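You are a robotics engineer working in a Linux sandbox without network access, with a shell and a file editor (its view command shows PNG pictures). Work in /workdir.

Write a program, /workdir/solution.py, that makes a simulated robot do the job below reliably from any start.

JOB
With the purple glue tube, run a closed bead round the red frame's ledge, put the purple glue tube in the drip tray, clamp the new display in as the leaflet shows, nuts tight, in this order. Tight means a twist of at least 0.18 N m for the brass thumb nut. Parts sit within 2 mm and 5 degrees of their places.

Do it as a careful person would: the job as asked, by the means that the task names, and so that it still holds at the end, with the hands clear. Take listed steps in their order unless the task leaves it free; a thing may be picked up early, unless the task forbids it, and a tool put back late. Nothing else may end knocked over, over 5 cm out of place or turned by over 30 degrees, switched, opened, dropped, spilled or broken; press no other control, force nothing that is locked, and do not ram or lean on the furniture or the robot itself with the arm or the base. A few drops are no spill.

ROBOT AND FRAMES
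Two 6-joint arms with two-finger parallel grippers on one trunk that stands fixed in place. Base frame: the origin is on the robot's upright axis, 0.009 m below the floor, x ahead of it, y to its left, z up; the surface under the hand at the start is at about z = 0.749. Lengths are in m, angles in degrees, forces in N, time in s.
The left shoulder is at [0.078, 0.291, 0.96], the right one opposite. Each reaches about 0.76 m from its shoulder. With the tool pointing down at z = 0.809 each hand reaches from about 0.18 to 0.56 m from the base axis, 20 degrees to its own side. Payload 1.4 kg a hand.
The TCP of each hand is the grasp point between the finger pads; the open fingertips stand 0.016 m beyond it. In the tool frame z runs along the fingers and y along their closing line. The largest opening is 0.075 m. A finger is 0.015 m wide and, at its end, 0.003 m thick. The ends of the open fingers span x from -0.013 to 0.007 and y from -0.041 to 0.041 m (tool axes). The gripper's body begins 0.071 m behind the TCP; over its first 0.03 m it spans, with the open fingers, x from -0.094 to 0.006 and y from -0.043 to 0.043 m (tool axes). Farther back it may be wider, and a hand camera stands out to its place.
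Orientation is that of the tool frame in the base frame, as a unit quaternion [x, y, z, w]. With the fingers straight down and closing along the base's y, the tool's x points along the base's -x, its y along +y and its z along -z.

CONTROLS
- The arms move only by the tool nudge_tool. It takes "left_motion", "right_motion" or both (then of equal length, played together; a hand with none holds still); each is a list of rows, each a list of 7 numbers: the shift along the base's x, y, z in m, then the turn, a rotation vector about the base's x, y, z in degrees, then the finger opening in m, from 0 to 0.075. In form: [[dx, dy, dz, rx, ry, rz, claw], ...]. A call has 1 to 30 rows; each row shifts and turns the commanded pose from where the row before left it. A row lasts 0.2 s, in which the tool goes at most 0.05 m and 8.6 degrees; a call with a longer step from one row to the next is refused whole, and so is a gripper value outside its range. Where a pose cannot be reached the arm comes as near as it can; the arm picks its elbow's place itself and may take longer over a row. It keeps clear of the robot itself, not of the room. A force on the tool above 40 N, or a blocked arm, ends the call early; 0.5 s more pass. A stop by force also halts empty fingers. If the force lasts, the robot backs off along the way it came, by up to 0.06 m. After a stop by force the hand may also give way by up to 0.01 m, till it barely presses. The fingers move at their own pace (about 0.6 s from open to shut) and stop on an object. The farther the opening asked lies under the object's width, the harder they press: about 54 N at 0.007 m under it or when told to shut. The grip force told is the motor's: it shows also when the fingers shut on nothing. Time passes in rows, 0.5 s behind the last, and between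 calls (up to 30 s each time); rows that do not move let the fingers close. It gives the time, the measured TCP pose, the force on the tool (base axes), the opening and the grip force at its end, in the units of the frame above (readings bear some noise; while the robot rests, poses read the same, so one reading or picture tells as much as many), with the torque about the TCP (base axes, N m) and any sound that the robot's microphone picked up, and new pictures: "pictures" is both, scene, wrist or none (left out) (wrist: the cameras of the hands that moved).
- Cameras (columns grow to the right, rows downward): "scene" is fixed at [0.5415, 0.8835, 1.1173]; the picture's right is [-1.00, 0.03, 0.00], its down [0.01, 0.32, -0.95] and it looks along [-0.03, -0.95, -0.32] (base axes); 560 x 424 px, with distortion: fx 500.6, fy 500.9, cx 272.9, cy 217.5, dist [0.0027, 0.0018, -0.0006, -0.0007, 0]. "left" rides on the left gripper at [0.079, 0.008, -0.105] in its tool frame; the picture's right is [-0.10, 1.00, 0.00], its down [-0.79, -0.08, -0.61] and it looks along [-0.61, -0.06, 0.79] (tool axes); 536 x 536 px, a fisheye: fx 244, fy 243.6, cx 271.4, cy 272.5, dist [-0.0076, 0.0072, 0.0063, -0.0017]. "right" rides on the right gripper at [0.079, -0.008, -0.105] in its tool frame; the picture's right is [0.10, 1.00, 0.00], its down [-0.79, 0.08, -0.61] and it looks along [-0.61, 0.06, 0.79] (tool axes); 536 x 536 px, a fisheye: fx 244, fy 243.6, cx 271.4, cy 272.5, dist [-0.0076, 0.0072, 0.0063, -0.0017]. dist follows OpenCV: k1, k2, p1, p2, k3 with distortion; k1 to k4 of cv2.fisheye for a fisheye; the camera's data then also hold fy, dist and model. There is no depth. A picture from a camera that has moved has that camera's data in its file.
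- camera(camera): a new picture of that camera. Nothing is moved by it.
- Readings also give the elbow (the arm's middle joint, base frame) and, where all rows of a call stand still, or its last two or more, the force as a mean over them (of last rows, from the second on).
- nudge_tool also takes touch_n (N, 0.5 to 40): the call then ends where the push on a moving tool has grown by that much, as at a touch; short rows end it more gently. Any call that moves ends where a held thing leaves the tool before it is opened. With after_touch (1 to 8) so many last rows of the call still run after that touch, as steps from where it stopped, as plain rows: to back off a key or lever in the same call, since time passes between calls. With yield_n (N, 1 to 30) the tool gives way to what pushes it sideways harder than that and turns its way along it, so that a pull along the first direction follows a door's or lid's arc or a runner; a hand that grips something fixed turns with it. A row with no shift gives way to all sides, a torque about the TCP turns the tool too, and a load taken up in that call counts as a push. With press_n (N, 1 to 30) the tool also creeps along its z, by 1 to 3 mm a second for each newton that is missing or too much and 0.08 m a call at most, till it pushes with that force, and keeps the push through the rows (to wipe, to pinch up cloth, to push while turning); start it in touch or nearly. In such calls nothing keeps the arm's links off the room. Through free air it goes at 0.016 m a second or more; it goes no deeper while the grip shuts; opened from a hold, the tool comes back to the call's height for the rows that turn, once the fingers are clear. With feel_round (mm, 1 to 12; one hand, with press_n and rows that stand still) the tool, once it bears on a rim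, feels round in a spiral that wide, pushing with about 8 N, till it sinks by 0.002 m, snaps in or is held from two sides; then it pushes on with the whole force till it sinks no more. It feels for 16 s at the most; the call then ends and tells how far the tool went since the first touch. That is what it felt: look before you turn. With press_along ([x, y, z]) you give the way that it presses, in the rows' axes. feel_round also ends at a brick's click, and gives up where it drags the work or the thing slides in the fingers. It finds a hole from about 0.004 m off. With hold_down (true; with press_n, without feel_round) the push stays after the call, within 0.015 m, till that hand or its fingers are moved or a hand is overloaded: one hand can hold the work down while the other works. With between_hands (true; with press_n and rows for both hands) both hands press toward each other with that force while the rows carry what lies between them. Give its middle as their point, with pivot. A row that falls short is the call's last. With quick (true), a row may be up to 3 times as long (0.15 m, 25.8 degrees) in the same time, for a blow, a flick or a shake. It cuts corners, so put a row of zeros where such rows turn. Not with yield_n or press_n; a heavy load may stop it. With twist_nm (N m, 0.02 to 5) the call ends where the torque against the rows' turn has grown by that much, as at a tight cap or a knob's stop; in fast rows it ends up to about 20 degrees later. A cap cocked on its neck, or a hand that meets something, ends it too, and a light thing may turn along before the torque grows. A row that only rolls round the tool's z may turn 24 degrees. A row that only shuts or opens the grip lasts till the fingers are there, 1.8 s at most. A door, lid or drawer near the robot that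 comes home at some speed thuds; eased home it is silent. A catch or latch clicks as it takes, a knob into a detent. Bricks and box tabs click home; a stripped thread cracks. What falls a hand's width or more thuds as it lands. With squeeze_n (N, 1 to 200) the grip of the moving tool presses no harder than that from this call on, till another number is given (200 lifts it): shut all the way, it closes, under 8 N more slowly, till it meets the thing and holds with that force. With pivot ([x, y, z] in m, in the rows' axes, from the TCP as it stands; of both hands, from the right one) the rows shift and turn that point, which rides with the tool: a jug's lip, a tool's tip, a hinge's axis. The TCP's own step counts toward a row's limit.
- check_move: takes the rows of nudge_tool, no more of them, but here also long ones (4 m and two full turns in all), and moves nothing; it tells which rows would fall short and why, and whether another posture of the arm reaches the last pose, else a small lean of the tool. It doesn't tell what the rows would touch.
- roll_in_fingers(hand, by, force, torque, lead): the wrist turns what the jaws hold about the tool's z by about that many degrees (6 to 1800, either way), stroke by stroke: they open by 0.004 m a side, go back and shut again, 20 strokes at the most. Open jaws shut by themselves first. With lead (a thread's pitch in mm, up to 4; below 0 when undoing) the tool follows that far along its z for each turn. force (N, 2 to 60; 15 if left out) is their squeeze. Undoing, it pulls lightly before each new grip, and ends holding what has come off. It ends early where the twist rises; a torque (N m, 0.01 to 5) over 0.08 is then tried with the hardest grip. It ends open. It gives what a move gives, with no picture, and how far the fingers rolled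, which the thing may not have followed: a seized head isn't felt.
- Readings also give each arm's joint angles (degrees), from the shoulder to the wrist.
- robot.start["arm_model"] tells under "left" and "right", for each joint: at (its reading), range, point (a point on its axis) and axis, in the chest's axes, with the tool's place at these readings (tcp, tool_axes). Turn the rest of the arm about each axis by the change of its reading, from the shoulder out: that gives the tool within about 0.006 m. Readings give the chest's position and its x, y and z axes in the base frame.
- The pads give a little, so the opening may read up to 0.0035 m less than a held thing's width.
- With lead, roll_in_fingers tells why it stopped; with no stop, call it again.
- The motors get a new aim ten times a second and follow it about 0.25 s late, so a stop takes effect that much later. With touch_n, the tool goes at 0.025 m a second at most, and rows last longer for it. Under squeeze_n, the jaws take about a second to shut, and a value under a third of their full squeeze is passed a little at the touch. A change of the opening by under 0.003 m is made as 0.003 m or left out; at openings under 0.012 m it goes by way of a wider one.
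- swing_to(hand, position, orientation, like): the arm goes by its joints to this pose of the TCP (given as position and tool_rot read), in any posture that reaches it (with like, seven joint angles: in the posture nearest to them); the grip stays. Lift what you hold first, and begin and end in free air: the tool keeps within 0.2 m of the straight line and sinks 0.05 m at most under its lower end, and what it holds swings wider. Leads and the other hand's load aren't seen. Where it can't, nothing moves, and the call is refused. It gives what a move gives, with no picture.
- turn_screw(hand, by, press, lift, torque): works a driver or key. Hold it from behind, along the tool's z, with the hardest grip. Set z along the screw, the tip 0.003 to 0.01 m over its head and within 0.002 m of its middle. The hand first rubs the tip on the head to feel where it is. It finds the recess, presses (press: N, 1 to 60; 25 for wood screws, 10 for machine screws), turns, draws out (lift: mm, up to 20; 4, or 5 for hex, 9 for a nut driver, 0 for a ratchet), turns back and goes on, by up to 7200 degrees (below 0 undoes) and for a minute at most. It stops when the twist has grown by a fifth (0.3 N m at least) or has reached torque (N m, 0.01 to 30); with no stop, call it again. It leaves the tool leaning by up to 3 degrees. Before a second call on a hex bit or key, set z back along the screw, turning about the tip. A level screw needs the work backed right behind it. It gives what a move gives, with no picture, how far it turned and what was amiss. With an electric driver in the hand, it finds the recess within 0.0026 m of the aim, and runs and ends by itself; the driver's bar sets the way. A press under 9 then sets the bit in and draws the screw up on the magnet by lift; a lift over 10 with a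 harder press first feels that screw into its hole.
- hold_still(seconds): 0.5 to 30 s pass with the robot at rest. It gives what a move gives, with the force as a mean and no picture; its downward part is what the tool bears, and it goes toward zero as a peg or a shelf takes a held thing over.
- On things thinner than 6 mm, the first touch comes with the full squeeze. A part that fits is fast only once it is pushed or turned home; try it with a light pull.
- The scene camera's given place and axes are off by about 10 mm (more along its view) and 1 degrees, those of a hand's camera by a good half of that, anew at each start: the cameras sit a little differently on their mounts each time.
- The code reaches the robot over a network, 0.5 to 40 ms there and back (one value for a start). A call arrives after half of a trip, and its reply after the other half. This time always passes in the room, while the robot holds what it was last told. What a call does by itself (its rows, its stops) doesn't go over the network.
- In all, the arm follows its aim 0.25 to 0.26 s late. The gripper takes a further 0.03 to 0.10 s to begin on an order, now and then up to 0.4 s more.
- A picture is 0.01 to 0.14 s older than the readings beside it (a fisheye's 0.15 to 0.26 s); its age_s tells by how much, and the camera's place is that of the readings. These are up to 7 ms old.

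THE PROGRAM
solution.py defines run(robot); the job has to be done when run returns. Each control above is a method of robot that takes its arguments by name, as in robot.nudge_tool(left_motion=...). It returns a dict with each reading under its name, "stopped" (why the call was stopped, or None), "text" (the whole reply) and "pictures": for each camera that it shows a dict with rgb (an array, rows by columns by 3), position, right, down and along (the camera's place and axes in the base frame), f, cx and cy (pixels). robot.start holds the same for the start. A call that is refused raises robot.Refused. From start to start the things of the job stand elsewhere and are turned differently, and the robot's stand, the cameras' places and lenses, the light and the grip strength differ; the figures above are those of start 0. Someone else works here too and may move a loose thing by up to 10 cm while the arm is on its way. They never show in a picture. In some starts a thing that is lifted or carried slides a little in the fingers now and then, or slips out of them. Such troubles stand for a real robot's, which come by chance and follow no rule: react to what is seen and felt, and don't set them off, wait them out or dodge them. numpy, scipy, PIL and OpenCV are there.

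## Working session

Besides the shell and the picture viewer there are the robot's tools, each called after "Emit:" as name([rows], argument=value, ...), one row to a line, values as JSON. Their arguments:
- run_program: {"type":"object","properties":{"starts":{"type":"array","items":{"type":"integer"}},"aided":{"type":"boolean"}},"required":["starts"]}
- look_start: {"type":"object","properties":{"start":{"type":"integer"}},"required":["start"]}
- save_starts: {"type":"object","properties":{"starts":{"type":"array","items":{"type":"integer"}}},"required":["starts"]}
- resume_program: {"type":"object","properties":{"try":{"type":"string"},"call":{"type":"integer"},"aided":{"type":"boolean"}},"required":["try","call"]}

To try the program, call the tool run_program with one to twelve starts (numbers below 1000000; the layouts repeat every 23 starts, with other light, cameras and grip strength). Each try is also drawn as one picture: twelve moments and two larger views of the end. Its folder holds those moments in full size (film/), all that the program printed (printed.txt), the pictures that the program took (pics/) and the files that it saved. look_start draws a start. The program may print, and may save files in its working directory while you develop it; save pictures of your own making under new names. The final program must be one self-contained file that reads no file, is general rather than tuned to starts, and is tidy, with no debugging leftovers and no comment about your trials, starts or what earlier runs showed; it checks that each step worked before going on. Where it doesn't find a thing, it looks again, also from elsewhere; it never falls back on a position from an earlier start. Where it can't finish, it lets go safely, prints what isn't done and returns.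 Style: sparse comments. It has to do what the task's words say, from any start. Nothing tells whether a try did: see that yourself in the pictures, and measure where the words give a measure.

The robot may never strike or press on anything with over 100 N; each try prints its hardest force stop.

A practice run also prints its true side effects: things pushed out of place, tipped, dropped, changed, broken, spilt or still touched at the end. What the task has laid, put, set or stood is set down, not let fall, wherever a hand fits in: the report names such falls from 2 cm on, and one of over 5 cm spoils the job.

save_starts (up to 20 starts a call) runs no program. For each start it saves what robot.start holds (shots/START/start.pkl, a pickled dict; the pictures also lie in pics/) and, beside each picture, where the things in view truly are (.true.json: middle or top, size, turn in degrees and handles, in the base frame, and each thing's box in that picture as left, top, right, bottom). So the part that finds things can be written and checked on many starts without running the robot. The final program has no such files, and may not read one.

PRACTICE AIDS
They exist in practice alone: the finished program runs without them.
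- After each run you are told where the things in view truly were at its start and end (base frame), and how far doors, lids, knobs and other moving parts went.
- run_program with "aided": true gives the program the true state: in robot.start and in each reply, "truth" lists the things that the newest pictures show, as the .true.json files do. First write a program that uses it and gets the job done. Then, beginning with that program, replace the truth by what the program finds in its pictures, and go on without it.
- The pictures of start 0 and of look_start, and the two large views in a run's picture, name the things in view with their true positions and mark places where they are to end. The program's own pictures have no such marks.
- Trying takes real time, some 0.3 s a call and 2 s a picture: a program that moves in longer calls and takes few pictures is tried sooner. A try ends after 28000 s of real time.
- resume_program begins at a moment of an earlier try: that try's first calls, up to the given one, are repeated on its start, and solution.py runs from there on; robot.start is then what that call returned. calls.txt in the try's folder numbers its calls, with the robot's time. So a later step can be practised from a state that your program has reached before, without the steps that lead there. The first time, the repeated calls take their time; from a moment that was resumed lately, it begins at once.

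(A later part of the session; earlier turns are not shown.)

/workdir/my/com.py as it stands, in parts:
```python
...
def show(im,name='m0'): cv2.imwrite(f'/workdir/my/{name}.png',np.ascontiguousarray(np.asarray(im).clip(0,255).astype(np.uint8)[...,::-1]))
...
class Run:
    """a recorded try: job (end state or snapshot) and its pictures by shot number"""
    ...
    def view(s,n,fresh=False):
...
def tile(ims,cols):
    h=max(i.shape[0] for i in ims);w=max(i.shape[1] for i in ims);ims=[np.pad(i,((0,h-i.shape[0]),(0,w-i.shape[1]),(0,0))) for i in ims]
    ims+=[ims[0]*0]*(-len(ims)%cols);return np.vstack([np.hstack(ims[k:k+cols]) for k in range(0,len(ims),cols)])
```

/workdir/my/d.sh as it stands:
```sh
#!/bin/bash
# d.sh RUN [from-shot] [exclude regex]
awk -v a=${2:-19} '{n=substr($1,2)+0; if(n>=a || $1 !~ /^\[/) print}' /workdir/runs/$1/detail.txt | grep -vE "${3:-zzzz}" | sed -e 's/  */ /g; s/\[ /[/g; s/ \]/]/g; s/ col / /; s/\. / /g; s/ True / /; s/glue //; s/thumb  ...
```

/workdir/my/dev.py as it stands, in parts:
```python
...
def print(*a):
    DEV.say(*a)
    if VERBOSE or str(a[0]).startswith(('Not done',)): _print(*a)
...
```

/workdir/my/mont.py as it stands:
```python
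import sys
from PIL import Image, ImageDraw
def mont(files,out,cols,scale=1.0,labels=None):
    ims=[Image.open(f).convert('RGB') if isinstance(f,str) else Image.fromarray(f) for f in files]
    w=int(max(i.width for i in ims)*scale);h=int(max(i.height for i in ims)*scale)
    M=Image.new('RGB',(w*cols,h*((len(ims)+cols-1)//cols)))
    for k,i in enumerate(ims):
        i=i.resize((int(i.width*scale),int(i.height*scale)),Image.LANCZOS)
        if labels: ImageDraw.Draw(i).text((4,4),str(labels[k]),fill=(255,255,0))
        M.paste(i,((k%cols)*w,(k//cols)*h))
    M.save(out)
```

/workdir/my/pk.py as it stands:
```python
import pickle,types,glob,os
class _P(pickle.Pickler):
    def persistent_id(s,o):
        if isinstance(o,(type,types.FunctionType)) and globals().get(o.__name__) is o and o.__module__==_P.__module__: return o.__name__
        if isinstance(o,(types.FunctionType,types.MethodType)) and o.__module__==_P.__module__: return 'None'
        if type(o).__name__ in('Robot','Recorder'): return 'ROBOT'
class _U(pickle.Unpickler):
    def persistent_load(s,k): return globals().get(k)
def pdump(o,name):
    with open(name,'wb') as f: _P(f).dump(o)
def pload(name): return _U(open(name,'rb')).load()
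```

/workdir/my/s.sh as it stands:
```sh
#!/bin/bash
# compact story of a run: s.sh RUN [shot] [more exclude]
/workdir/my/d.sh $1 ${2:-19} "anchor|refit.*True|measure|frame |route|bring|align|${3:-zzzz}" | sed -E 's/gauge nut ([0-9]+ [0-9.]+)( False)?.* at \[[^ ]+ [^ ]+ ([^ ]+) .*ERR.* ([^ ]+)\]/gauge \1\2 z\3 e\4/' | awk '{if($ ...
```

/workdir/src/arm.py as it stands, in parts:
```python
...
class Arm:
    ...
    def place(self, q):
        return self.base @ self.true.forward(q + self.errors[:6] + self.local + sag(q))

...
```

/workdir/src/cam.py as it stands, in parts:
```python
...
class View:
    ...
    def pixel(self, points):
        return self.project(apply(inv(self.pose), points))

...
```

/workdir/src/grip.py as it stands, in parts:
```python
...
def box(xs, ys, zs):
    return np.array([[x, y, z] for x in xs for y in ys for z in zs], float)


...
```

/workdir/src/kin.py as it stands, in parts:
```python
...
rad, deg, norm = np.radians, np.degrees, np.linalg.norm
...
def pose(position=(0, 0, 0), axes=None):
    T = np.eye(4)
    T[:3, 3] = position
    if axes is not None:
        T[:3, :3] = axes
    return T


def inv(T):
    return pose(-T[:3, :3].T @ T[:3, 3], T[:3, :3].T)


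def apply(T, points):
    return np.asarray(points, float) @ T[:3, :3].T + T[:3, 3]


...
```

```bash
cd /workdir/my && cat > t1.py <<'E'
from com import *
np.set_printoptions(precision=1)
for name in sys.argv[1:]:
    R=Run(name);j=R.job;a=j.arms[0];s=a.side;on=0;print(name,'stand',apply(inv(j.press.pose),j.stand.pose[:3,3])*1000,'axis',deg(math.atan2(j.press.pose[1,0],j.press.pose[0,0])))
    for l in a.log:
        if isinstance(l[0],str):
            if l[4]==21: on=1
            if l[4]>21: break
        elif on and l[1]==0:
            r=l[2];T=inv(j.press.pose)@a.place(l[3]);C=inv(j.press.pose)@a.place(l[0][-1])
            print(r['clock'],len(l[0]),'op %.1f'%(r[s+'_opening']*1000),r[s+'_finger_force'],T[:3,3]*1000,T[:3,2]*100,'cmd',C[:3,3]*1000,'F',r[s+'_contact_force'])
E
python t1.py 040_start17 040_start18 040_start8; for k in 16 5 0 8 11 21; do grep -m1 "measure glue" ../runs/040_start$k/detail.txt | tr -s ' ' | cut -c1-100; done
```

```text
040_start17 stand [180.2 -75.3  -9.9] axis 0.3302503205962246
152.9 3 op 38.9 0.1 [181.6 -75.1  98.1] [ 83.8 -36.2 -40.9] cmd [183.6 -74.7  99.8] F [-2.7, 2.1, 0.8]
154.0 3 op 21.5 0.1 [181.7 -75.1  98.3] [ 83.8 -36.2 -40.8] cmd [183.6 -74.7 100.1] F [-2.6, 1.8, 0.8]
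155.2 3 op 18.8 5.9 [181.8 -75.   98.3] [ 83.8 -36.1 -40.8] cmd [183.7 -74.7 100.2] F [-2.8, 0.9, 0.2]
156.3 3 op 18.8 6.0 [181.8 -75.   98.3] [ 83.8 -36.1 -40.8] cmd [183.7 -74.6 100.2] F [-2.0, 2.7, -0.7]
157.2 2 op 18.8 5.6 [181.8 -75.   98.3] [ 83.8 -36.1 -40.8] cmd [183.7 -74.6 100.2] F [-3.0, 2.4, -0.8]
161.4 18 op 18.8 5.5 [181.5 -75.8 165.8] [ 83.2 -35.8 -42.3] cmd [182.7 -73.4 164. ] F [-6.8, 4.3, -1.0]
166.1 20 op 18.2 6.1 [ 23.7  69.2 158.5] [ 94.8  -0.3 -31.9] cmd [ 22.6  68.1 173.5] F [3.0, -1.8, -1.8]
167.8 6 op 18.2 6.3 [ 22.8  72.1 131.7] [ 94.8   0.9 -31.9] cmd [ 22.8  74.9 127.7] F [0.0, 0.0, 1.7]
040_start18 stand [154.2 -66.2 -10.5] axis -7.372037363584705
146.4 3 op 38.9 0.1 [153.1 -65.7  96.1] [ 72.3 -55.9 -40.6] cmd [153.6 -65.7  94.2] F [-1.3, 0.2, 0.1]
147.5 3 op 20.9 0.1 [153.  -65.6  96.1] [ 72.3 -55.9 -40.6] cmd [153.5 -65.7  94.3] F [0.3, 0.4, -0.8]
148.7 3 op 17.4 7.9 [153.1 -65.6  96.2] [ 72.3 -55.9 -40.6] cmd [153.4 -65.6  94.3] F [0.3, 0.1, 0.3]
149.8 3 op 17.4 6.9 [153.  -65.6  96.2] [ 72.3 -55.9 -40.6] cmd [153.5 -65.7  94.4] F [-0.6, -0.9, 0.2]
150.8 2 op 17.4 7.8 [153.  -65.6  96.2] [ 72.3 -55.9 -40.6] cmd [153.4 -65.6  94.4] F [0.2, 0.3, -0.1]
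154.9 18 op 13.6 9.2 [148.8 -64.2 149.9] [ 70.8 -55.1 -44.2] cmd [153.3 -64.8 186.9] F [-0.8, 1.1, -3.3]
156.1 2 op 13.6 8.9 [146.8 -63.1 148.9] [ 70.  -54.7 -45.9] cmd [149.9 -64.3 178.9] F [-1.6, 1.4, -3.6]
160.0 17 op 13.6 8.8 [ 21.2  70.1 153.9] [ 88.4 -30.9 -35.1] cmd [ 27.3  76.2 171.2] F [3.8, -3.1, -0.8]
161.8 6 op 13.6 9.1 [ 21.5  70.5 134.2] [ 88.9 -31.4 -33.4] cmd [ 25.   74.1 130.4] F [-0.4, -0.2, 1.5]
040_start8 stand [181.7   4.8 -11. ] axis -3.8566639781870276
141.8 3 op 38.9 0.2 [178.2   5.8  95. ] [ 79.3 -45.3 -40.8] cmd [178.6   6.6  97.9] F [-2.9, 0.3, -0.4]
142.9 3 op 22.4 0.0 [178.2   5.8  94.9] [ 79.3 -45.3 -40.8] cmd [178.6   6.4  98. ] F [-1.4, 0.6, -0.6]
144.0 3 op 17.3 9.8 [178.1   6.   94.8] [ 79.3 -45.2 -40.8] cmd [178.6   6.4  97.9] F [-2.9, 0.5, -0.5]
145.2 3 op 17.3 9.4 [178.    5.9  94.6] [ 79.3 -45.3 -40.8] cmd [178.5   6.6  97.7] F [0.8, 0.1, -0.5]
146.1 2 op 17.3 9.3 [178.    5.9  94.6] [ 79.3 -45.3 -40.8] cmd [178.4   6.5  97.6] F [0.7, -0.9, 0.1]
150.2 18 op 17.3 10.1 [175.    6.2 157.2] [ 78.2 -45.  -43.2] cmd [179.5   6.  190.9] F [-2.0, 0.3, -2.3]
151.8 4 op 17.3 9.6 [173.3   6.4 176.5] [ 77.5 -44.9 -44.4] cmd [176.4   6.5 206.7] F [-0.8, 0.8, -2.3]
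155.3 15 op 17.3 9.5 [ 17.6  73.3 182.5] [ 88.5 -30.5 -35.3] cmd [ 20.6  79.4 198.3] F [3.8, 0.3, -1.6]
157.2 7 op 17.3 9.7 [ 17.6  73.5 129.7] [ 88.6 -29.9 -35.6] cmd [ 18.6  70.1 129.1] F [0.7, 0.0, 1.0]
[23] measure glue tube 214 0.74 True d [ 0.4 -5.1 -0.9 -4.6 -0.5 -0.6] at [29.4 66.4 38.8 -8.9 -0.8 
[23] measure glue tube 283 0.90 True d [ 0.6 -3.6 -0.6 -2.8 -1.3 -1.8] at [ 29.1 69.5 33.4 -0.4 -7.1
[23] measure glue tube 270 0.83 True d [ 1.3 -2.1 0.8 -1.1 -0.9 0. ] at [ 29. 70.1 35. 1. -5.6 -39.7
[23] measure glue tube 247 0.74 True d [ 0.9 -2.4 0. -1.1 -0.3 -0.8] at [ 29.9 71. 37.1 -7.9 -0.3 15
[23] measure glue tube 247 0.80 True d [ 1.6 -1.6 1.4 -0.5 -2.2 0.2] at [30.4 71.2 39. -1.5 -7.4 20.
[23] measure glue tube 254 0.90 True d [-6.5 -6.4 1.3 -4.7 4.4 -0.1] at [ 23.5 66.8 40.6 -4.3 2.6 10
```

```bash
cd /workdir/my && ls ../runs/040_start17/ ../runs/040_start17/film && cat > t2.py <<'E'
from com import *
R=Run('040_start17')
show(tile([R.view(n).rgb for n in (19,21,22,23,34,35)],3))
E
python t2.py
```

```text
../runs/040_start17/:
calls.txt
detail.txt
end.pkl
film
film.png
pics
printed.txt
s0.pkl
solution.py

../runs/040_start17/film:
00_0s.png
01_19s.png
02_38s.png
03_60s.png
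04_80s.png
05_111s.png
06_132s.png
07_156s.png
08_188s.png
09_222s.png
10_262s.png
11_308s.png
```

View /workdir/my/m0.png

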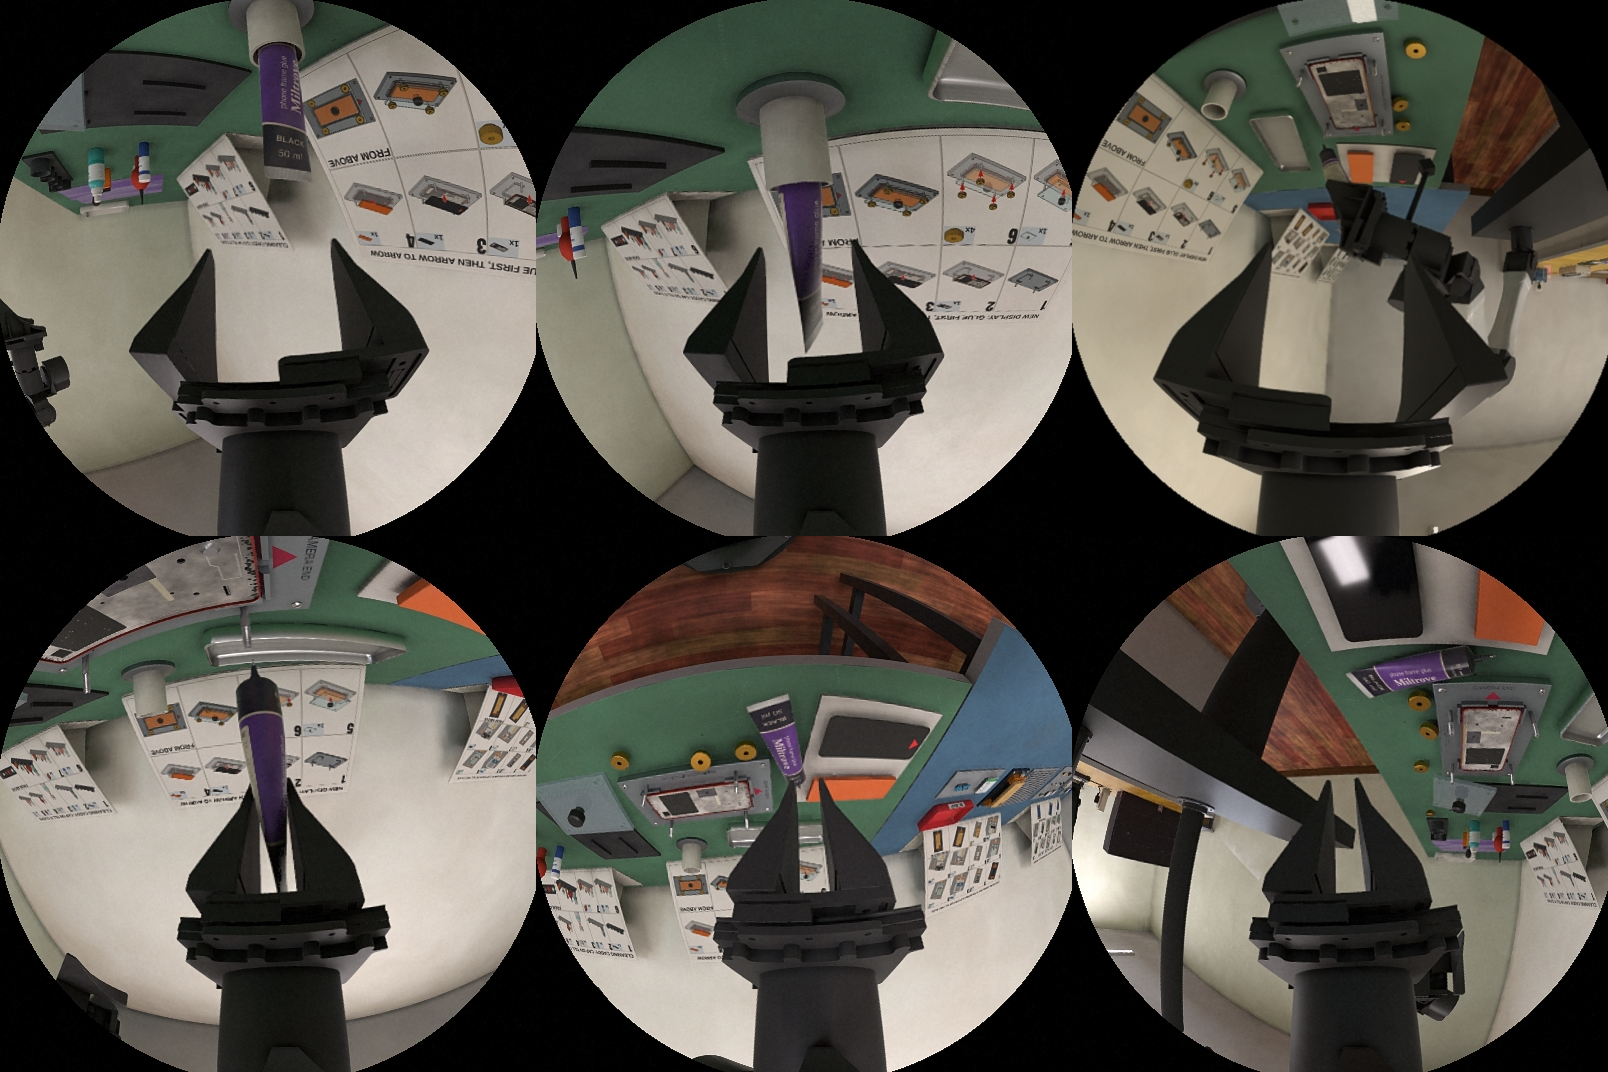

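```bash
cd /workdir && for k in 0; do echo "--- $k"; my/d.sh 040_start$k 19 "anchor|frame |refit.*True" | awk '/== step 2/{p=1} p' | sed -E 's/d \[[^]]*\] //' | head -50; done
```

```text
--- 0
[42] == step 2 the tube into the drip tray 254.1 cpu 28
[42] choose display left cost 1.7 q [15 50 -7 50 -8 -66.]
[45] gripped display 0.0669 32.6
[45] bring cost 1.0 [-18 54 -17 49 -11 -103.]
[45] route left spare -2
[47] measure display 198 0.68 at [-2 -0.4 26.9 -0.8 -0.2 -0.3] [18 72.] ERR [0 -0.2 -0.6]
[49] measure display 177 0.65 at [2.6 -1.6 17.6 0.1 -1 -0.3] [126 129.] ERR [-0.4 -2 1.1]
[51] measure display 174 0.64 at [0.1 -0.7 11 -0.4 -1.5 -0.7] [124 128.] ERR [-0.8 -1.8 1.5]
[51] align [-0.3 2.9 -1.1 0.9 1.5 2.6]
[53] measure display 179 0.65 at [-0.4 0.8 11.2 -0 -1 0.5] [125 128.] ERR [-0.1 -2.2 1.7]
[53] align [0.3 -0.2 -1.3 0.2 1 -0.9]
[55] measure display 176 0.64 at [0.4 0.6 11.1 -0.2 -1.2 -0.2] [49 126.] ERR [-0.4 -1.5 1.6]
[55] align [-1.3 0.2 -1.2 0.5 1.1 1.5]
[57] measure display 173 0.62 at [0.7 2.5 10.3 0.1 1.5 0.9] [26 123.] ERR [0.1 -0.6 -0.2]
[57] align [-2.5 -5.2 -0.2 -0.4 -1.5 -1.9]
[59] measure display 186 0.66 at [0.7 0.1 9.6 0.4 2.1 1.] [54 127.] ERR [0.7 0.1 0.]
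[59] align [-2.1 -0.5 0.7 -1 -2 -2.6]
[61] measure display 153 0.56 False at [-2.3 -2.4 10.9 -0.2 -2.2 -0.9] [54 127.] ERR [-0.4 -2.2 1.4]
[61] align [6.3 4.4 -0.9 0.7 2.2 4.2]
[61] Setback: the display does not come to rest over its place.
[61] bring cost 1.9 [-18 56 -22 54 -11 -104.]
[63] measure display 169 0.62 at [-3 -1.1 20.8 0.9 1.1 0.5] [127 131.] ERR [0.3 -3.8 2.3]
[65] measure display 163 0.59 False at [-3.7 0.6 10 1.3 -0.5 0.5] [46 126.] ERR [-0.3 -3.1 0.5]
[67] measure display 163 0.59 False at [-1.9 0.1 9.9 1 -0.9 0.] [47 126.] ERR [-0.6 -2.8 0.4]
[67] align [5.5 -1 2.8 -1.5 1 0.4]
[69] measure display 165 0.60 False at [-0.9 -0.7 12.7 -0.7 1.8 0.2] [36 122.] ERR [0.3 -2.6 1.2]
[69] align [2.9 1.2 -0.7 0.9 -1.8 0.2]
[71] measure display 175 0.63 False at [-0.8 0.1 12.3 -1 1.3 0.3] [19 121.] ERR [0.4 -1.7 1.8]
[71] align [2.6 -0.5 -0.2 1.4 -1.4 -0.1]
[73] measure display 161 0.59 False at [-1.8 -1 10.6 0.4 0.9 -0.3] [48 125.] ERR [-0.7 -1.9 1.1]
[73] align [5 1.6 1.9 -0.9 -0.9 2.]
[75] measure display 158 0.59 False at [-2.1 -2.7 10.9 -0.2 -0.4 -0.] [122 127.] ERR [-1.1 -3.6 2.4]
[75] align [7 5.7 1.5 0.4 0.3 0.3]
[77] measure display 184 0.66 False at [-0.9 1.1 9.7 0.4 2.5 0.] [41 124.] ERR [0.3 -0.8 0.2]
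[77] align [3.5 -1.7 3.1 -1 -2.4 0.1]
[77] Setback: the display does not come to rest over its place.
[77] bring cost 1.1 [-18 54 -18 49 -11 -104.]
[79] measure display 169 0.60 False at [-1.2 1.6 8.6 0.9 0.7 0.4] [41 124.] ERR [0 -0.3 0.1]
[81] measure display 212 0.78 at [13.3 1.4 14.3 -0 -2.1 0.] [124 126.] ERR [0.3 0 -0.2]
[83] measure display 191 0.72 at [12.8 -2.4 13 -0.3 -3 0.1] [122 125.] ERR [0.6 -1.6 0.5]
[83] align [-27.2 6 -5 0.9 3 -0.3]
[85] measure display 207 0.75 at [12.6 -2.2 14.4 -0.2 -1.6 0.4] [116 124.] ERR [0.3 -0.5 -0.1]
[85] align [-26.8 5.6 -6.7 0.5 1.5 -1.8]
[87] measure display 157 0.57 False at [1.1 0.9 9.6 -0.5 0.3 -0.2] [123 127.] ERR [0.2 -0.2 0.1]
[87] align [-2.6 -2.8 -0.7 0.7 -0.3 1.3]
[89] measure display 177 0.65 at [0.7 0.6 9.4 0.5 1.4 0.7] [124 129.] ERR [-0.1 -0.5 -0.1]
[89] align [-2.1 -2 -0.4 -1 -1.3 -2.2]
[91] measure display 153 0.57 False at [-0.5 -2.7 10.9 -0.1 -1.6 -0.] [124 129.] ERR [0.4 -2.6 1.4]
[91] align [0.9 5.1 -2.3 0.5 1.6 0.5]
[93] measure display 159 0.59 False at [1.9 2.8 9.6 -0.3 1.5 0.9] [124 127.] ERR [1.2 -0.3 0.1]
```

```bash
cd /workdir && for k in 8; do echo "--- $k"; my/d.sh 040_start$k 19 "anchor|frame " | awk '/== step 2/{p=1} p' | sed -E 's/d \[[^]]*\] //' | grep -vE "measure|align" | tail -26; done;  echo --- 11; my/d.sh 040_start11 19 "anchor|frame |refit.*True" | awk '/== step 4/{p=1} /== step 5/{p=0} p' | sed -E 's/d \[[^]]*\] //'
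```

```text
--- 8
[38] choose display left cost 1.6 q [22 55 -12 57 -8 -56.]
[39] refit display 170 1.00 at [-64.1 256 -0.5 0.3 -0.2 -8.4] [113 114.] ERR [1.6 0.2 -1.]
[40] refit display 160 0.94 at [-64.7 255.7 0.5 0.3 -0.1 -8.2] [127 129.] ERR [1 -0.1 -0.]
[40] refit display 331 0.97 at [-64.6 256 -0.1 0.4 -0 -8.2] [114 118.] ERR [1.1 0.2 -0.6]
[41] refit display 158 0.93 at [-64.2 255.3 0.3 0.5 -0.1 -8.2] [125 128.] ERR [1.5 -0.5 -0.2]
[41] gripped display 0.0670 25.9
[41] bring cost 1.0 [-9 61 -27 59 -11 -96.]
[41] route left spare -2
[59] refit display 179 0.88 at [-1.3 -0.4 6.1 0.4 0.5 0.6] ERR [0.6 -3.5 -0.4]
[59] rim 91 [0 38.7 66.3 150.3 213.] [28 29 30] [5 72.2 129.8 -65.1 14.7 135.7]
[59] choose pad left cost 2.0 q [0 70 -42 69 14 103.]
[60] refit pad 133 1.00 at [38.8 240.9 0.3 -0.1 0.3 -8.4] [74 76.] ERR [1.2 0.5 -0.7]
[61] refit pad 133 1.00 at [35.9 240.5 4.3 -0.3 -0.1 -8.3] [74 75.] ERR [-1.7 0.2 3.3]
[61] refit pad 234 0.88 at [35.6 240.5 2.8 0 1.7 -8.4] [72 74.] ERR [-1.9 0.1 1.8]
[62] refit pad 126 0.95 at [36.2 240.8 3.5 -0.1 1.7 -8.2] [75 77.] ERR [-1.4 0.5 2.5]
[62] gripped pad 0.0540 17.6
[62] bring cost 1.0 [-8 61 -26 58 -16 -94.]
[70] refit pad 226 0.85 at [-0.7 -0.2 9 -0.1 -0.3 180.] [42 73.] ERR [0.3 -0.3 0.]
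[70] check pad [0.2 0 1.5 -0.2 0 -0.3]
[70] == step 4 the pad onto the display 539.3 cpu 35
[70] Setback: no hand can get at the plate.
[70] Setback: no hand can get at the plate.
[70] Setback: no hand can get at the plate.
[70] Setback: no hand can get at the plate.
[70] == step 5 the plate over the studs False 550.0 cpu 35
[70] Not done: the plate over the studs
--- 11
[66] == step 4 the pad onto the display 452.1 cpu 33
[66] choose plate right cost 1.1 q [10 40 12 5 23 -23.]
[69] gripped plate 0.0288 39.8
[69] bring cost 0.0 [53 54 -25 26 -12 18.]
[71] measure plate 425 0.88 at [1.3 -2.6 55.7 -0.2 0.3 -0.4] ERR [-0.5 0.5 -0.1]
[73] measure plate 422 0.87 at [-1 1.7 45.9 -0.1 0.3 0.1] ERR [-0 -0.3 -0.9]
[75] WEAK right 294 0.50 [-0.1 -0.2 -1.7]
[75] measure plate 400 0.83 at [-0.5 -0.4 35.8 -0.6 0.1 0.] ERR [-0.5 -0.2 -0.]
[75] align [1.1 0.9 2.2 0.8 -0 -0.1]
[77] WEAK right 312 0.53 [0.1 -0.1 0.3]
[77] measure plate 417 0.87 at [-0 0.3 38.3 -0.3 -0.2 0.1] ERR [-0.1 0.3 -0.5]
[77] align [0.1 -0.6 -0.3 0.3 0.3 -0.2]
[79] WEAK right 270 0.48 [-0.2 0.2 -0.1]
[79] measure plate 392 0.82 at [0.6 1.2 28.9 -0.1 -0.1 -0.] ERR [-0.5 0.3 -0.9]
[80] WEAK left 279 0.51 [0.2 -0.2 0.1]
[81] WEAK right 228 0.42 [0 0 0.]
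[81] measure plate 376 0.79 at [1.2 1 17.2 0.6 -0.9 0.2] ERR [-0.1 -0.1 -1.6]
[82] WEAK left 299 0.49 [-0 0.2 -0.]
[83] WEAK right 300 0.50 [0.6 -0 0.]
[83] check plate [0.9 1.2 2.6 -0 -0.2 0.]
[83] Setback: the plate does not sit right.
[83] choose plate left cost 0.4 q [-28 40 1 50 -1 79.]
[86] gripped plate 0.0291 38.4
[86] bring cost 0.0 [-28 38 -0 53 -1 79.]
[88] measure plate 383 0.82 at [-1.8 1.8 50.2 0.7 0.8 0.2] ERR [0.3 0.5 0.4]
[90] measure plate 397 0.86 at [-0.3 0.9 42.3 0.1 -0.3 0.2] ERR [0.5 -0.1 -0.5]
[92] measure plate 372 0.83 at [0.3 -0.3 38.4 -0.1 -0.2 -0.1] ERR [0.3 0.7 -0.4]
[92] align [-0.8 0.6 -0.4 0.1 0.3 0.3]
[94] WEAK left 242 0.47 [-1.4 -0.5 -2.3]
[94] measure plate 316 0.71 at [-1.3 -0.1 28 0.1 0.6 -0.3] ERR [-0 0.8 -1.8]
[95] WEAK right 194 0.48 [0.1 -0.2 -0.1]
[96] WEAK left 247 0.49 [-0.9 -0.6 -2.2]
[96] measure plate 258 0.61 at [-0.7 -0.6 15.4 0.7 -0.2 -0.] ERR [-1.7 0.3 -4.4]
[98] WEAK right 215 0.43 [0 0 0.]
[98] check plate [0.9 -1 3 0 -0.1 -0.1]
[98] Setback: the plate does not sit right.
[98] choose plate left cost 0.4 q [-28 40 0 50 -1 78.]
[101] gripped plate 0.0291 38.2
[101] bring cost 0.0 [-28 38 -0 53 -1 79.]
[103] measure plate 413 0.88 at [1.3 -0.6 53.7 0.2 -0.6 0.1] ERR [0.2 0.4 -0.1]
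[105] measure plate 397 0.87 at [1.2 0.3 42.7 -0.2 -0 0.2] ERR [0.2 0.4 -0.1]
[107] measure plate 365 0.80 at [-0.1 -0.1 37.2 0.6 0.4 -0.] ERR [-0 -0.3 0.4]
[107] align [0.3 0.3 0.8 -0.8 -0.6 0.1]
[109] WEAK left 245 0.47 [-1.3 -0.4 -3.5]
[109] measure plate 245 0.54 False at [-1.7 0.1 26.5 0.5 0.7 -0.1] ERR [-1.5 0.9 -2.3]
[110] WEAK right 199 0.50 [0 -0.4 -0.1]
[111] WEAK left 254 0.50 [-0.5 -0.9 -0.7]
[111] measure plate 276 0.66 at [-0.5 -0.6 15.7 0.7 -0.1 -0.] ERR [-1.5 0.2 -4.1]
[113] WEAK right 259 0.49 [0.6 -5.9 0.6]
[113] check plate [0.8 -0.4 0.7 -0.1 0.3 -0.1]
```

```bash
cd /workdir/my && cat ../src/parts.py ../src/press.py ../src/fit.py; sed -n 21,41p com.py; cat > t2.py <<'E'
from com import *
ims=[]
for name,ns in (('040_start0',(52,53)),('040_start8',(58,59))):
    R=Run(name);j=R.job
    for n in ns:
        v=R.view(n);uv=v.pixel(apply(j.press.pose,box((-.06,.06),(-.11,.11),(0,.01))));lo=np.clip(uv.min(0),0,535).astype(int);hi=np.clip(uv.max(0),0,535).astype(int)
        im=v.rgb[lo[1]:hi[1],lo[0]:hi[0]];s=min(800/im.shape[1],600/im.shape[0]);ims.append(cv2.resize(im,None,fx=s,fy=s,interpolation=cv2.INTER_CUBIC)*1.3)
show(tile(ims,2))
E
python t2.py
```

```text
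# --------------------------------------------------------------- the parts

def drum(*rows, centre=(0, 0)):
    return np.concatenate([circle(radius, z, centre) for z, radius in rows]) * MM


ORANGE = np.array([0.8, -0.3, -0.5])
BRASS = np.array([0.9, -0.1, -0.8])
DISPLAY_SOLID = np.r_[rounded(34, 76.5, 0, 8), rounded(34, 76.5, 3, 8)] * MM
DISPLAY_EDGES = np.concatenate([
    loop(rounded(33.86, 76.43, 3, 7.94) * MM, LIGHT, drop=0.0025, spacing=0.003),
    loop(np.array([[11, 57.86, 3], [0, 70.56, 3], [-11, 57.86, 3]]) * MM, -RED)])
PAD_SOLID = box((-28, 28), (-72, 72), (0, 8)) * MM
PAD_EDGES = loop(rounded(27.83, 71.83, 8) * MM, -ORANGE, drop=0.0075, spacing=0.003)
SHEET = box((-62, 62), (-84, 84), (0, 8)) * MM
KNOB = drum((17.6, 12.1), (19.6, 14.8), (32.4, 14.8), (34.4, 13))
SHEET_EDGES = np.concatenate([loop(rounded(61.9, 83.8, 8) * MM, LIGHT, kind=EITHER, drop=0.0075, spacing=0.003),
                              *(loop(circle(0.00386, 0.008, stud), LIGHT, kind=EITHER) for stud in STUDS)])
NUT_SOLID = drum((3.7, 12.2), (4.7, 12.55), (13, 12.55), (14, 12.25))
NUT_HUB = drum((0.2, 7), (3.7, 7))
NUT_FACES = [np.concatenate([loop(circle(0.01235, rim), -BRASS, spacing=0.0015), loop(circle(0.0029, hole), BRASS, spacing=0.001)])
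             for rim, hole in ((0.004, 0), (0.0137, 0.014))]


def plate_edges(eye):
    return np.concatenate([SHEET_EDGES, outline(KNOB, eye, LIGHT)])


def nut_edges(eye):
    steep = unit(eye - 0.009 * Z)[2]
    wall, hub = outline(NUT_SOLID, eye, -BRASS), outline(NUT_HUB, eye, -BRASS, spacing=0.001)
    behind = (wall["at"][:, 2] - 0.009) * np.sign(steep) < 0.003
    head = np.concatenate([NUT_FACES[int(steep > 0)], wall[behind & (abs(steep) < 0.85)]])
    if abs(steep) > 0.5:
        return head
    beside = (abs(head["at"] @ unit(np.cross(Z, eye))) > 0.006) | (head["at"][:, 2] > 0.005)
    return np.concatenate([head[beside], hub[hub["at"][:, 2] < 0.001]])


TRAY_EDGES = loop(rounded(109.8, 42.3, 17, 12) * MM, np.array([-0.7, 0.85, -0.5]), spacing=0.005)
STAND_FOOT = drum((0, 35), (4, 35))
STAND_CUP = drum((5, 19.5), (62, 19.5))


def stand_edges(eye):
    cup = outline(STAND_CUP, eye, GREEN, spacing=0.003)
    return np.concatenate([outline(STAND_FOOT, eye, GREEN, spacing=0.003), cup[abs(cup["at"][:, 2] - 0.045) < 0.016],
                           loop(circle(0.017, 0.062), LIGHT, spacing=0.003)])


# --------------------------------------------------------------- the press

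LEDGE_Z = 0.00593
TABLE_Z = -0.012
STUDS = np.array([[x, y, 0.035] for x, y in ((0.05, 0.066), (-0.05, -0.066), (0.05, -0.066), (-0.05, 0.066))])
PIN = np.r_[circle(2.95, -32, count=16), circle(2.95, -1, count=16), circle(2.1, 0, count=16)] * MM


def patch(xs, ys):
    return box(xs, ys, [LEDGE_Z / MM])[[3, 1, 0, 2]] * MM


BASE_EDGES = np.concatenate([
    loop(rounded(65.63, 111.45) * MM, np.array([-0.5, 0.65, -0.5]), drop=0.0009, spacing=0.0035),
    strand(np.array([[8.74, 87.74, 0], [0, 98.04, 0], [-8.74, 87.74, 0]]) * MM, None, -RED, spacing=0.0026)])
RIM = loop(rounded(35.07, 77.89, 6.83, 7.94) * MM, RED, kind=RIDGE, spacing=0.0035)
FRAME_EDGES = np.concatenate([
    RIM,
    loop(patch((-28.84, 28.8), (-56.83, -9.15)), LIGHT, spacing=0.0026),
    strand(patch((14.14, 27.55), (-70.21, -57.34))[[1, 2, 3, 0]], None, LIGHT, spacing=0.003),
    strand(patch((-28.5, -10.58), (3.6, 31.47))[[2, 3, 0, 1]], None, LIGHT, spacing=0.0026)])
PRESS_EDGES = np.concatenate([BASE_EDGES, FRAME_EDGES])


def stud_edges(eye, above=0.005, studs=STUDS):
    edges = np.concatenate([outline(PIN + stud, eye, LIGHT, kind=EITHER) for stud in studs])
    return edges[edges["at"][:, 2] > above]


# ------------------------------------------------------------ edge fitting

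LIGHT = np.array([0.33, 0.34, 0.33])
GREEN = np.array([-0.6, 1.0, -0.4])
RED = np.array([1.0, -0.6, -0.4])
WARM = np.array([1.0, 0.0, -1.0])
STEP, RIDGE, EITHER = range(3)
EDGE = np.dtype([("at", float, 3), ("along", float, 3), ("out", float, 3),
                 ("tint", float, 3), ("kind", int), ("drop", float)])


def strand(points, out, tint, kind=STEP, drop=0.0, spacing=0.002):
    """Edge samples along a polyline; tint is the colour that grows toward out.

    Where the wall under the edge faces the camera, the outline lies lower by drop."""
    points = np.asarray(points, float)
    legs = np.diff(points, axis=0)
    marks = np.r_[0, np.cumsum(norm(legs, axis=1))]
    count = max(1, round(marks[-1] / spacing))
    stations = (np.arange(count) + 0.5) * marks[-1] / count
    leg = np.searchsorted(marks, stations) - 1
    edges = np.zeros(count, EDGE)
    edges["along"] = unit(legs[leg])
    edges["at"] = points[leg] + edges["along"] * (stations - marks[leg])[:, None]
    edges["out"] = np.cross(edges["along"], Z) if out is None else out
    edges["tint"], edges["kind"], edges["drop"] = tint, kind, drop
    return edges


def loop(points, tint, **style):
    return strand([*points, points[0]], None, tint, **style)


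def rounded(half_x, half_y, z=0.0, radius=0.0, centre=(0, 0)):
    points = []
    for k, (sx, sy) in enumerate([(1, 1), (-1, 1), (-1, -1), (1, -1)]):
        for a in (k + np.linspace(0, 1, 5 if radius else 1)) * np.pi / 2:
            points.append([centre[0] + sx * (half_x - radius) + radius * math.cos(a),
                           centre[1] + sy * (half_y - radius) + radius * math.sin(a), z])
    return np.array(points)


def circle(radius, z=0.0, centre=(0, 0), count=32):
    a = np.arange(count) * 2 * np.pi / count
    return np.c_[centre[0] + radius * np.cos(a), centre[1] + radius * np.sin(a), np.full(count, z)]


def outline(solid, eye, tint, **style):
    """Edge samples along the silhouette of a convex solid, seen from eye."""
    ahead = unit(solid.mean(0) - eye)
    right = unit(np.cross(ahead, [0.01, 0.02, 1]))
    rays = solid - eye
    flat = np.c_[rays @ right, rays @ np.cross(ahead, right)] / (rays @ ahead)[:, None]
    hull = solid[cv2.convexHull(flat.astype(np.float32), returnPoints=False).ravel()]
    edges = loop(hull, tint, **style)
    edges["out"] = unit(np.cross(edges["along"], edges["at"] - eye))
    return edges


def toward(edges, eye, least=0.25):
    return edges[(unit((eye - edges["at"]) * [1, 1, 0]) * edges["out"]).sum(1) > least]


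class Match:
    """Where the edges of a model at pose T (in the camera's frame) show in a picture."""

    def __init__(self, view, T, edges, reach, least=1.2):
        eye = inv(T)[:3, 3]
        if callable(edges):
            edges = edges(eye)
        facing = ((eye - edges["at"]) * edges["out"]).sum(1) > 0
        points = edges["at"] - np.outer(edges["drop"] * facing, Z)
        uv = view.project(apply(T, points))
        along = unit(view.project(apply(T, points + 1e-4 * edges["along"])) - uv + 1e-12)
        normal = along[:, ::-1] * [1, -1]
        outward = view.project(apply(T, points + 1e-4 * edges["out"])) - uv
        normal *= np.where((normal * outward).sum(1) < 0, -1, 1)[:, None]
        offsets = np.arange(-reach - 3, reach + 3.1, 0.5)
        scan = uv[:, None] + normal[:, None] * offsets[:, None]
        colour = sum(view.sample(view.rgb, scan + k * along[:, None]) for k in (-1.2, 0, 1.2)) / 3
        profile = (colour * edges["tint"][:, None]).sum(2)
        slope = 2 * ndimage.gaussian_filter1d(profile, 1.6, order=1, mode="nearest")
        crest = -4 * ndimage.gaussian_filter1d(profile - profile.mean(1, keepdims=True), 2.4, order=2, mode="nearest")
        change = 1.2 * norm(ndimage.gaussian_filter1d(colour, 1.6, axis=1, order=1, mode="nearest"), axis=2)
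        response = np.choose(edges["kind"][:, None], [slope, crest, change])
        before, middle, after = response[:, :-2], response[:, 1:-1], response[:, 2:]
        peak = (middle >= before) & (middle > after) & (middle > least) & (abs(offsets[1:-1]) <= reach)
        peak &= view.sees(scan[:, 1:-1])
        score = np.where(peak, np.sqrt(abs(middle)) * np.exp(-0.5 * (offsets[1:-1] / reach) ** 2), 0)
        pick = np.arange(len(edges)), score.argmax(1)
        shift = 0.25 * (before[pick] - after[pick]) / np.minimum(before[pick] - 2 * middle[pick] + after[pick], -1e-6)
        self.view = view
        self.visible = view.sees(uv)
        self.found = self.visible & (score[pick] > 0)
        self.points, self.normal = points[self.found], normal[self.found]
        self.pixels = (uv + normal * (offsets[1:-1][pick[1]] + shift)[:, None])[self.found]
        self.weight = np.minimum(1, middle[pick][self.found] / (3 * least))

    def errors(self, T):
        return ((self.view.project(apply(T, self.points)) - self.pixels) * self.normal).sum(1)


class Fit:
    """Pose of a model fitted to edges in one or more views.

    spread holds the prior's sigmas: three shifts (mm) and three turns (degrees) in the model's axes."""

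    NOISE = 0.8

    def __init__(self, views, edges, guess, spread, reaches=(6, 3, 2), prior=None):
        prior = guess if prior is None else prior
        scale = metric(spread)
        offset = inv(prior) @ guess
        x = np.r_[offset[:3, 3], rotvec(offset)] / scale
        eyes = [inv(view.pose) for view in views]

        def placed(x):
            return prior @ pose(x[:3] * scale[:3], rot(x[3:] * scale[3:]))

        def errors(x):
            T = placed(x)
            return np.concatenate([m.errors(eye @ T) for m, eye in zip(self.matches, eyes)])

        for reach in reaches:
            self.matches = [Match(view, eye @ placed(x), edges, reach) for view, eye in zip(views, eyes)]
            trust = np.concatenate([m.weight for m in self.matches]) / self.NOISE ** 2
            for width in (1.0, 0.5, 0.3, 0.2):
                e = errors(x)
                J = np.stack([(errors(x + 1e-3 * d) - e) / 1e-3 for d in np.eye(6)], 1)
                w = trust / (1 + (e / (width * reach + 0.2)) ** 2) ** 2
                H = J.T @ (J * w[:, None]) + np.eye(6)
                x = x - np.linalg.solve(H, J.T @ (w * e) + x)
        e = errors(x)
        self.pose = placed(x)
        self.cover = np.linalg.inv(H) * np.outer(scale, scale)
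        self.count = int((abs(e) < 0.9).sum())
        self.support = self.count / max(1, sum(m.visible.sum() for m in self.matches))


def shifted(edges, T):
    edges = edges.copy()
    edges["at"] = apply(T, edges["at"])
    for name in ("along", "out"):
        edges[name] = edges[name] @ T[:3, :3].T
    return edges
def draw(v,T,edges=None,m=None,s=3,box=None,gain=1.0,flip=True,pts=None):
    if edges is not None and m is None: m=Match(v,T,edges,2)
    if callable(edges): edges=edges(inv(T)[:3,3])
    uv=np.zeros((0,2))
    if edges is not None:
        eye=inv(T)[:3,3];facing=((eye-edges['at'])*edges['out']).sum(1)>0
        uv=v.project(apply(T,edges['at']-np.outer(edges['drop']*facing,Z)))
    uv2=v.project(apply(T,pts)) if pts is not None else np.zeros((0,2))
    if box is None: box=(0,0,v.rgb.shape[1],v.rgb.shape[0])
    elif np.isscalar(box):
        a=np.r_[uv,uv2];c=(a.min(0)+a.max(0))/2;x0,y0=np.clip(c-box/2,0,np.array(v.rgb.shape[1::-1])-box).astype(int);box=(x0,y0,x0+box,y0+box)
    x0,y0,x1,y1=box
    im=v.rgb*gain
    im=im+(v.usable==0)[...,None]*np.array([0,0,25],np.float32)
    im=cv2.resize(im[y0:y1,x0:x1],None,fx=s,fy=s,interpolation=cv2.INTER_CUBIC).clip(0,255).astype(np.uint8)
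    def dot(p,c,r=1): cv2.circle(im,tuple(int(a) for a in ((p-[x0,y0]+.5)*s-.5)*16),int(r*13),c,-1,cv2.LINE_AA,4)
    good=np.zeros(len(uv),bool)
    if m is not None and len(m.found)==len(uv): good[m.found]=abs(m.errors(T))<.9
    for p,g in zip(uv,good): dot(p,(0,255,255) if g else (255,0,255))
    for p in uv2: dot(p,(255,255,0),1.5)
    return im[::-1,::-1].copy() if flip and v.fisheye else im
```

View /workdir/my/m0.png

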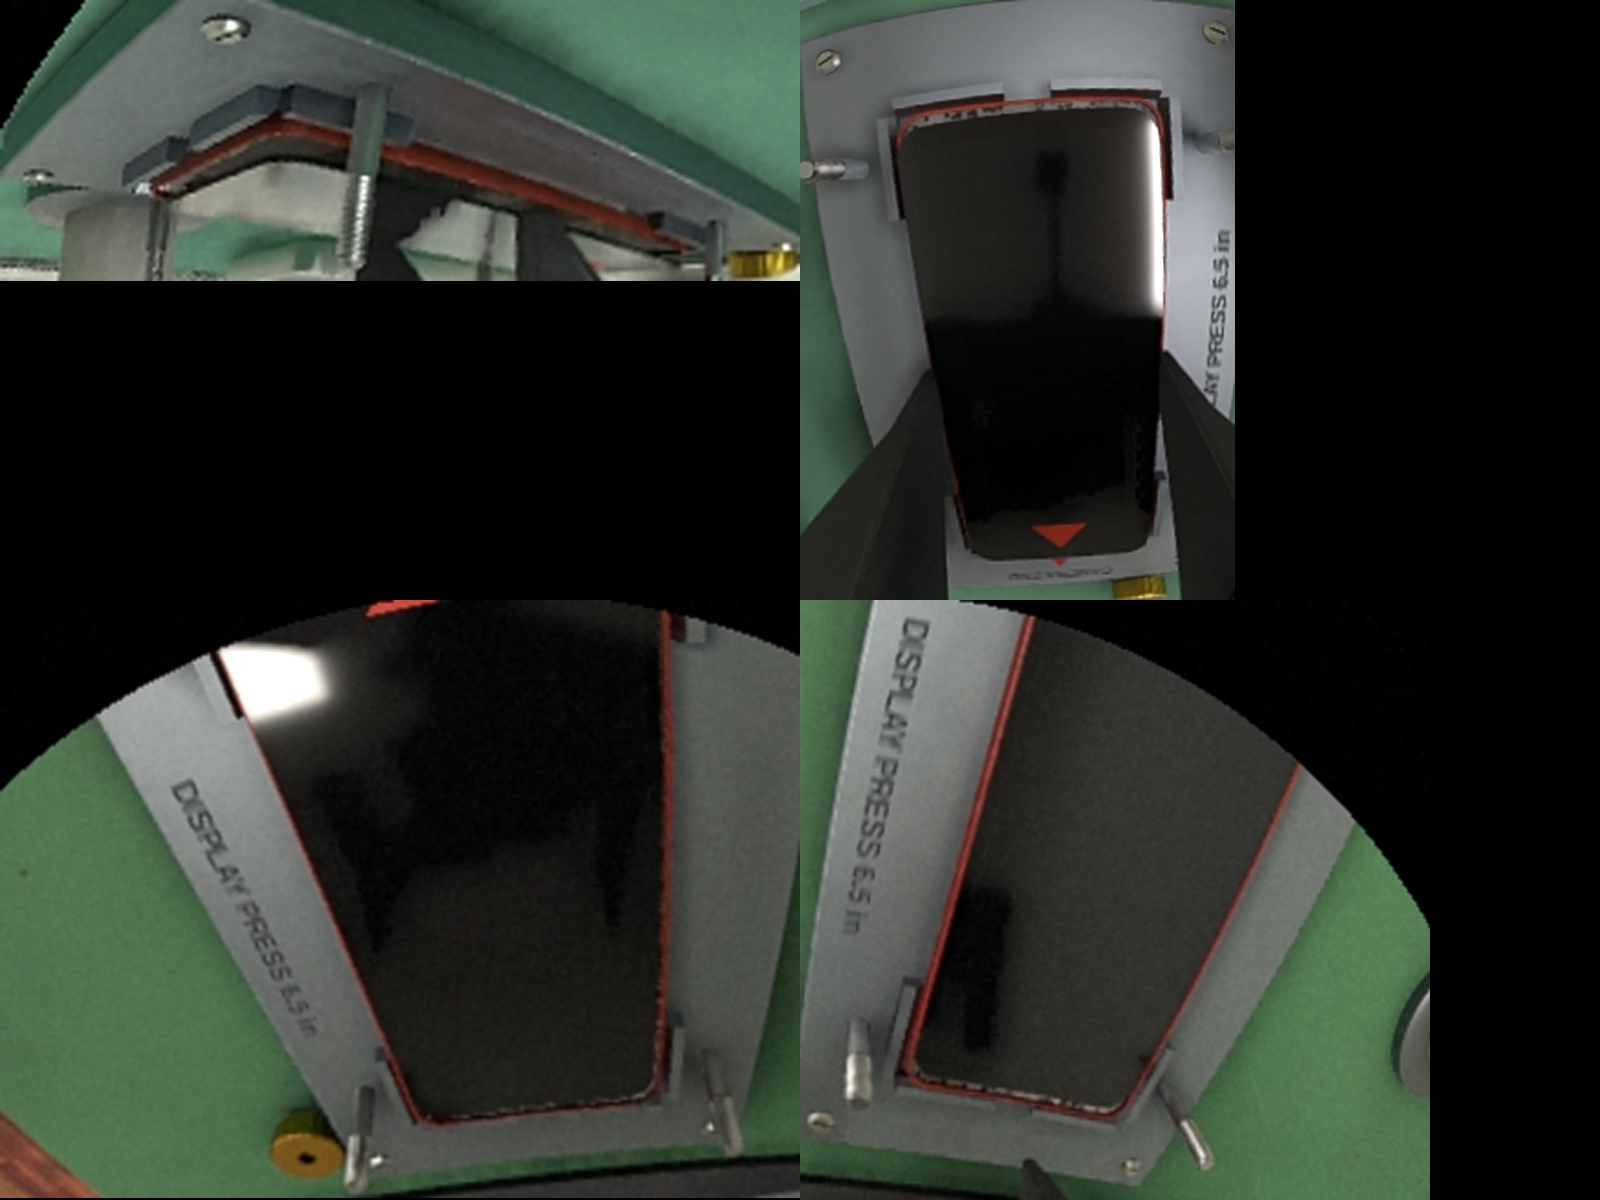

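```bash
cd /workdir && my/s.sh 040_start21 70 "choose|gripped|WEAK" | cut -c1-330 | head -60
```

```text
[90] check plate [-0.4 -0 2.1 -1.2 0.1 -0.1]
[90] == step 5 the plate over the studs 595.6 cpu 40
[101] nut at [-0.2 -0.9 -4.2]
[103] check nut [0.6 -0.6 1.1 0 0 -0.]
[103] == step 6 nut 1 onto its stud 671.6 cpu 43
[103] strokes left 30 0.0
 gauge 33 0.47 z29.7 e0.7 gauge 69 0.73 z30.4 e1.4 | -1 | 7 | -1 | 4 gauge 68 0.72 z28.4 e1.4 | -0 gauge 69 0.73 z27.7 e1.7
[107] == step 7 nut 1 down to the plate 786.0 cpu 45
[109] refit nut 0 0.00 False d [0 0 0 0 0 0.] at [-126 -87.5 -12.6 0 0 1.6] [74 76.] ERR [1.4 -64.7 -0.6]
[109] Setback: the nut is not where it was.
[122] nut at [-0.4 -0.1 -5.7]
[124] check nut [0 -0.1 1.1 0 0 0.]
[124] == step 8 nut 2 onto its stud 892.1 cpu 49
[124] strokes right 30 0.0
 gauge 50 0.71 z30.9 e1.9 gauge 76 0.78 z30.8 e1.8 | 3 | 6 | 3 | 4 | 9 gauge 74 0.76 z27.9 e1.9 | 5 | 5 | 4 | 5 | 5 gauge 76 0.78 z25.2 e1.2 | 11 gauge 75 0.77 z24.9 e1.9
[129] == step 9 nut 2 down to the plate 1120.8 cpu 51
[140] nut at [-1.2 1 -2.9]
[142] check nut [0.3 -0.3 2.2 0 0 -0.]
[142] == step 10 nut 3 onto its stud 1190.8 cpu 54
[142] strokes right 30 0.0
 gauge 44 0.63 z31.4 e2.4 gauge 75 0.77 z30.9 e1.9 | 3 | 6 | 9 | 3 | 6 gauge 70 0.72 z28.4 e2.4 | 11 | 4 | 3 | 4 | 6 gauge 76 0.78 z25.5 e2.5 | 10 gauge 74 0.76 z21.6 e-1.4
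[147] == step 11 nut 3 down to the plate 1436.1 cpu 57
[151] spot nut 266 0.80 d [0 0 0 1.5 -0.2 0.] at [-127 -21.7 -11.8 1.5 -0.2 1.6] [77 84.] ERR [0.4 0.9 0.2]
[162] nut at [-0.8 -0.7 -4.4]
[164] check nut [-0.8 -1.6 -3.1 0 0 -0.]
[164] == step 12 nut 4 onto its stud 1544.9 cpu 62
[164] strokes left 30 0.0
 gauge 42 0.60 z29.8 e0.8 gauge 62 0.65 z30 e1. | 5 | 6 | 0 | 7 gauge 72 0.74 z27.6 e0.6
[167] == step 13 nut 4 down to the plate 1630.2 cpu 63
 gauge 42 0.60 z27.3 e1.3 | 10 12 41 F44 gauge 50 0.71 z25.4 e2.4 | 17 25 35 F42 gauge 80 0.82 z25.4 e2.4 | 18 27 42 F44 gauge 44 0.63 z27.5 e0.5 | 3 -0 6 3 1 6 5 4 8 12 F44 gauge 40 0.57 z27.1 e1.1 gauge 37 0.53 z27.5 e1.5 | 38 F43 gauge 50 0.71 z25.1 e2.1 | 29 38 F46 gauge 47 0.67 z25.5 e2.5 | 40 F47 gauge 46 0.66 z27.3 e0.3 |
[235] Setback: the fingers missed the nut.
[235] == step 14 the nuts tight False 2981.9 cpu 97
[235] Not done: the nuts tight
```

```bash
cd /workdir && for k in 21 11; do echo $k; awk '/== step 13/{p=1} p' runs/040_start$k/detail.txt | grep -E "stroke|Setback" | tr -s ' ' | cut -d' ' -f3- | head -28 | tr '\n' '|'; echo; done
```

```text
21
0 10 12 41 F44|1 17 25 35 F42|2 18 27 42 F44|3 3 -0 6 3 1 6 5 4 8 12 F44|a move of the left arm was cut short (stopped in row 5 (left hand): the held thing left the tool; the commanded pose is now the measured one).|0 38 F43|1 29 38 F46|2 40 F47|3 9 11 21 43 F44|0 29 14 36 F44|1 37 F44|2 37 F43|3 17 21 39 F44|0 13 23 46 F44|1 36 F43|2 34 F42|3 10 33 F48|0 14 38 F48|1 35 F42|2 28 18 36 F44|3 27 40 F45|0 19 39 F47|1 29 19 39 F45|a move of the right arm was cut short (stopped in row 5 (right hand): the held thing left the tool; the commanded pose is now the measured one).|0 32 42 F44|1 33 14 24 43 F46|2 19 42 F47|3 44 F45|
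11
0 9 5 9 12 20 29 42 F51|1 11 15 19 21 24 23 21 32 35 F51|2 17 25 55 F51|3 7 7 2 7 3 8 7 16 30 43 F51|0 37 F51|1 17 41 F51|2 45 F51|3 39 F51|0 35 F51|1 34 F51|2 53 F51|3 40 F50|
```

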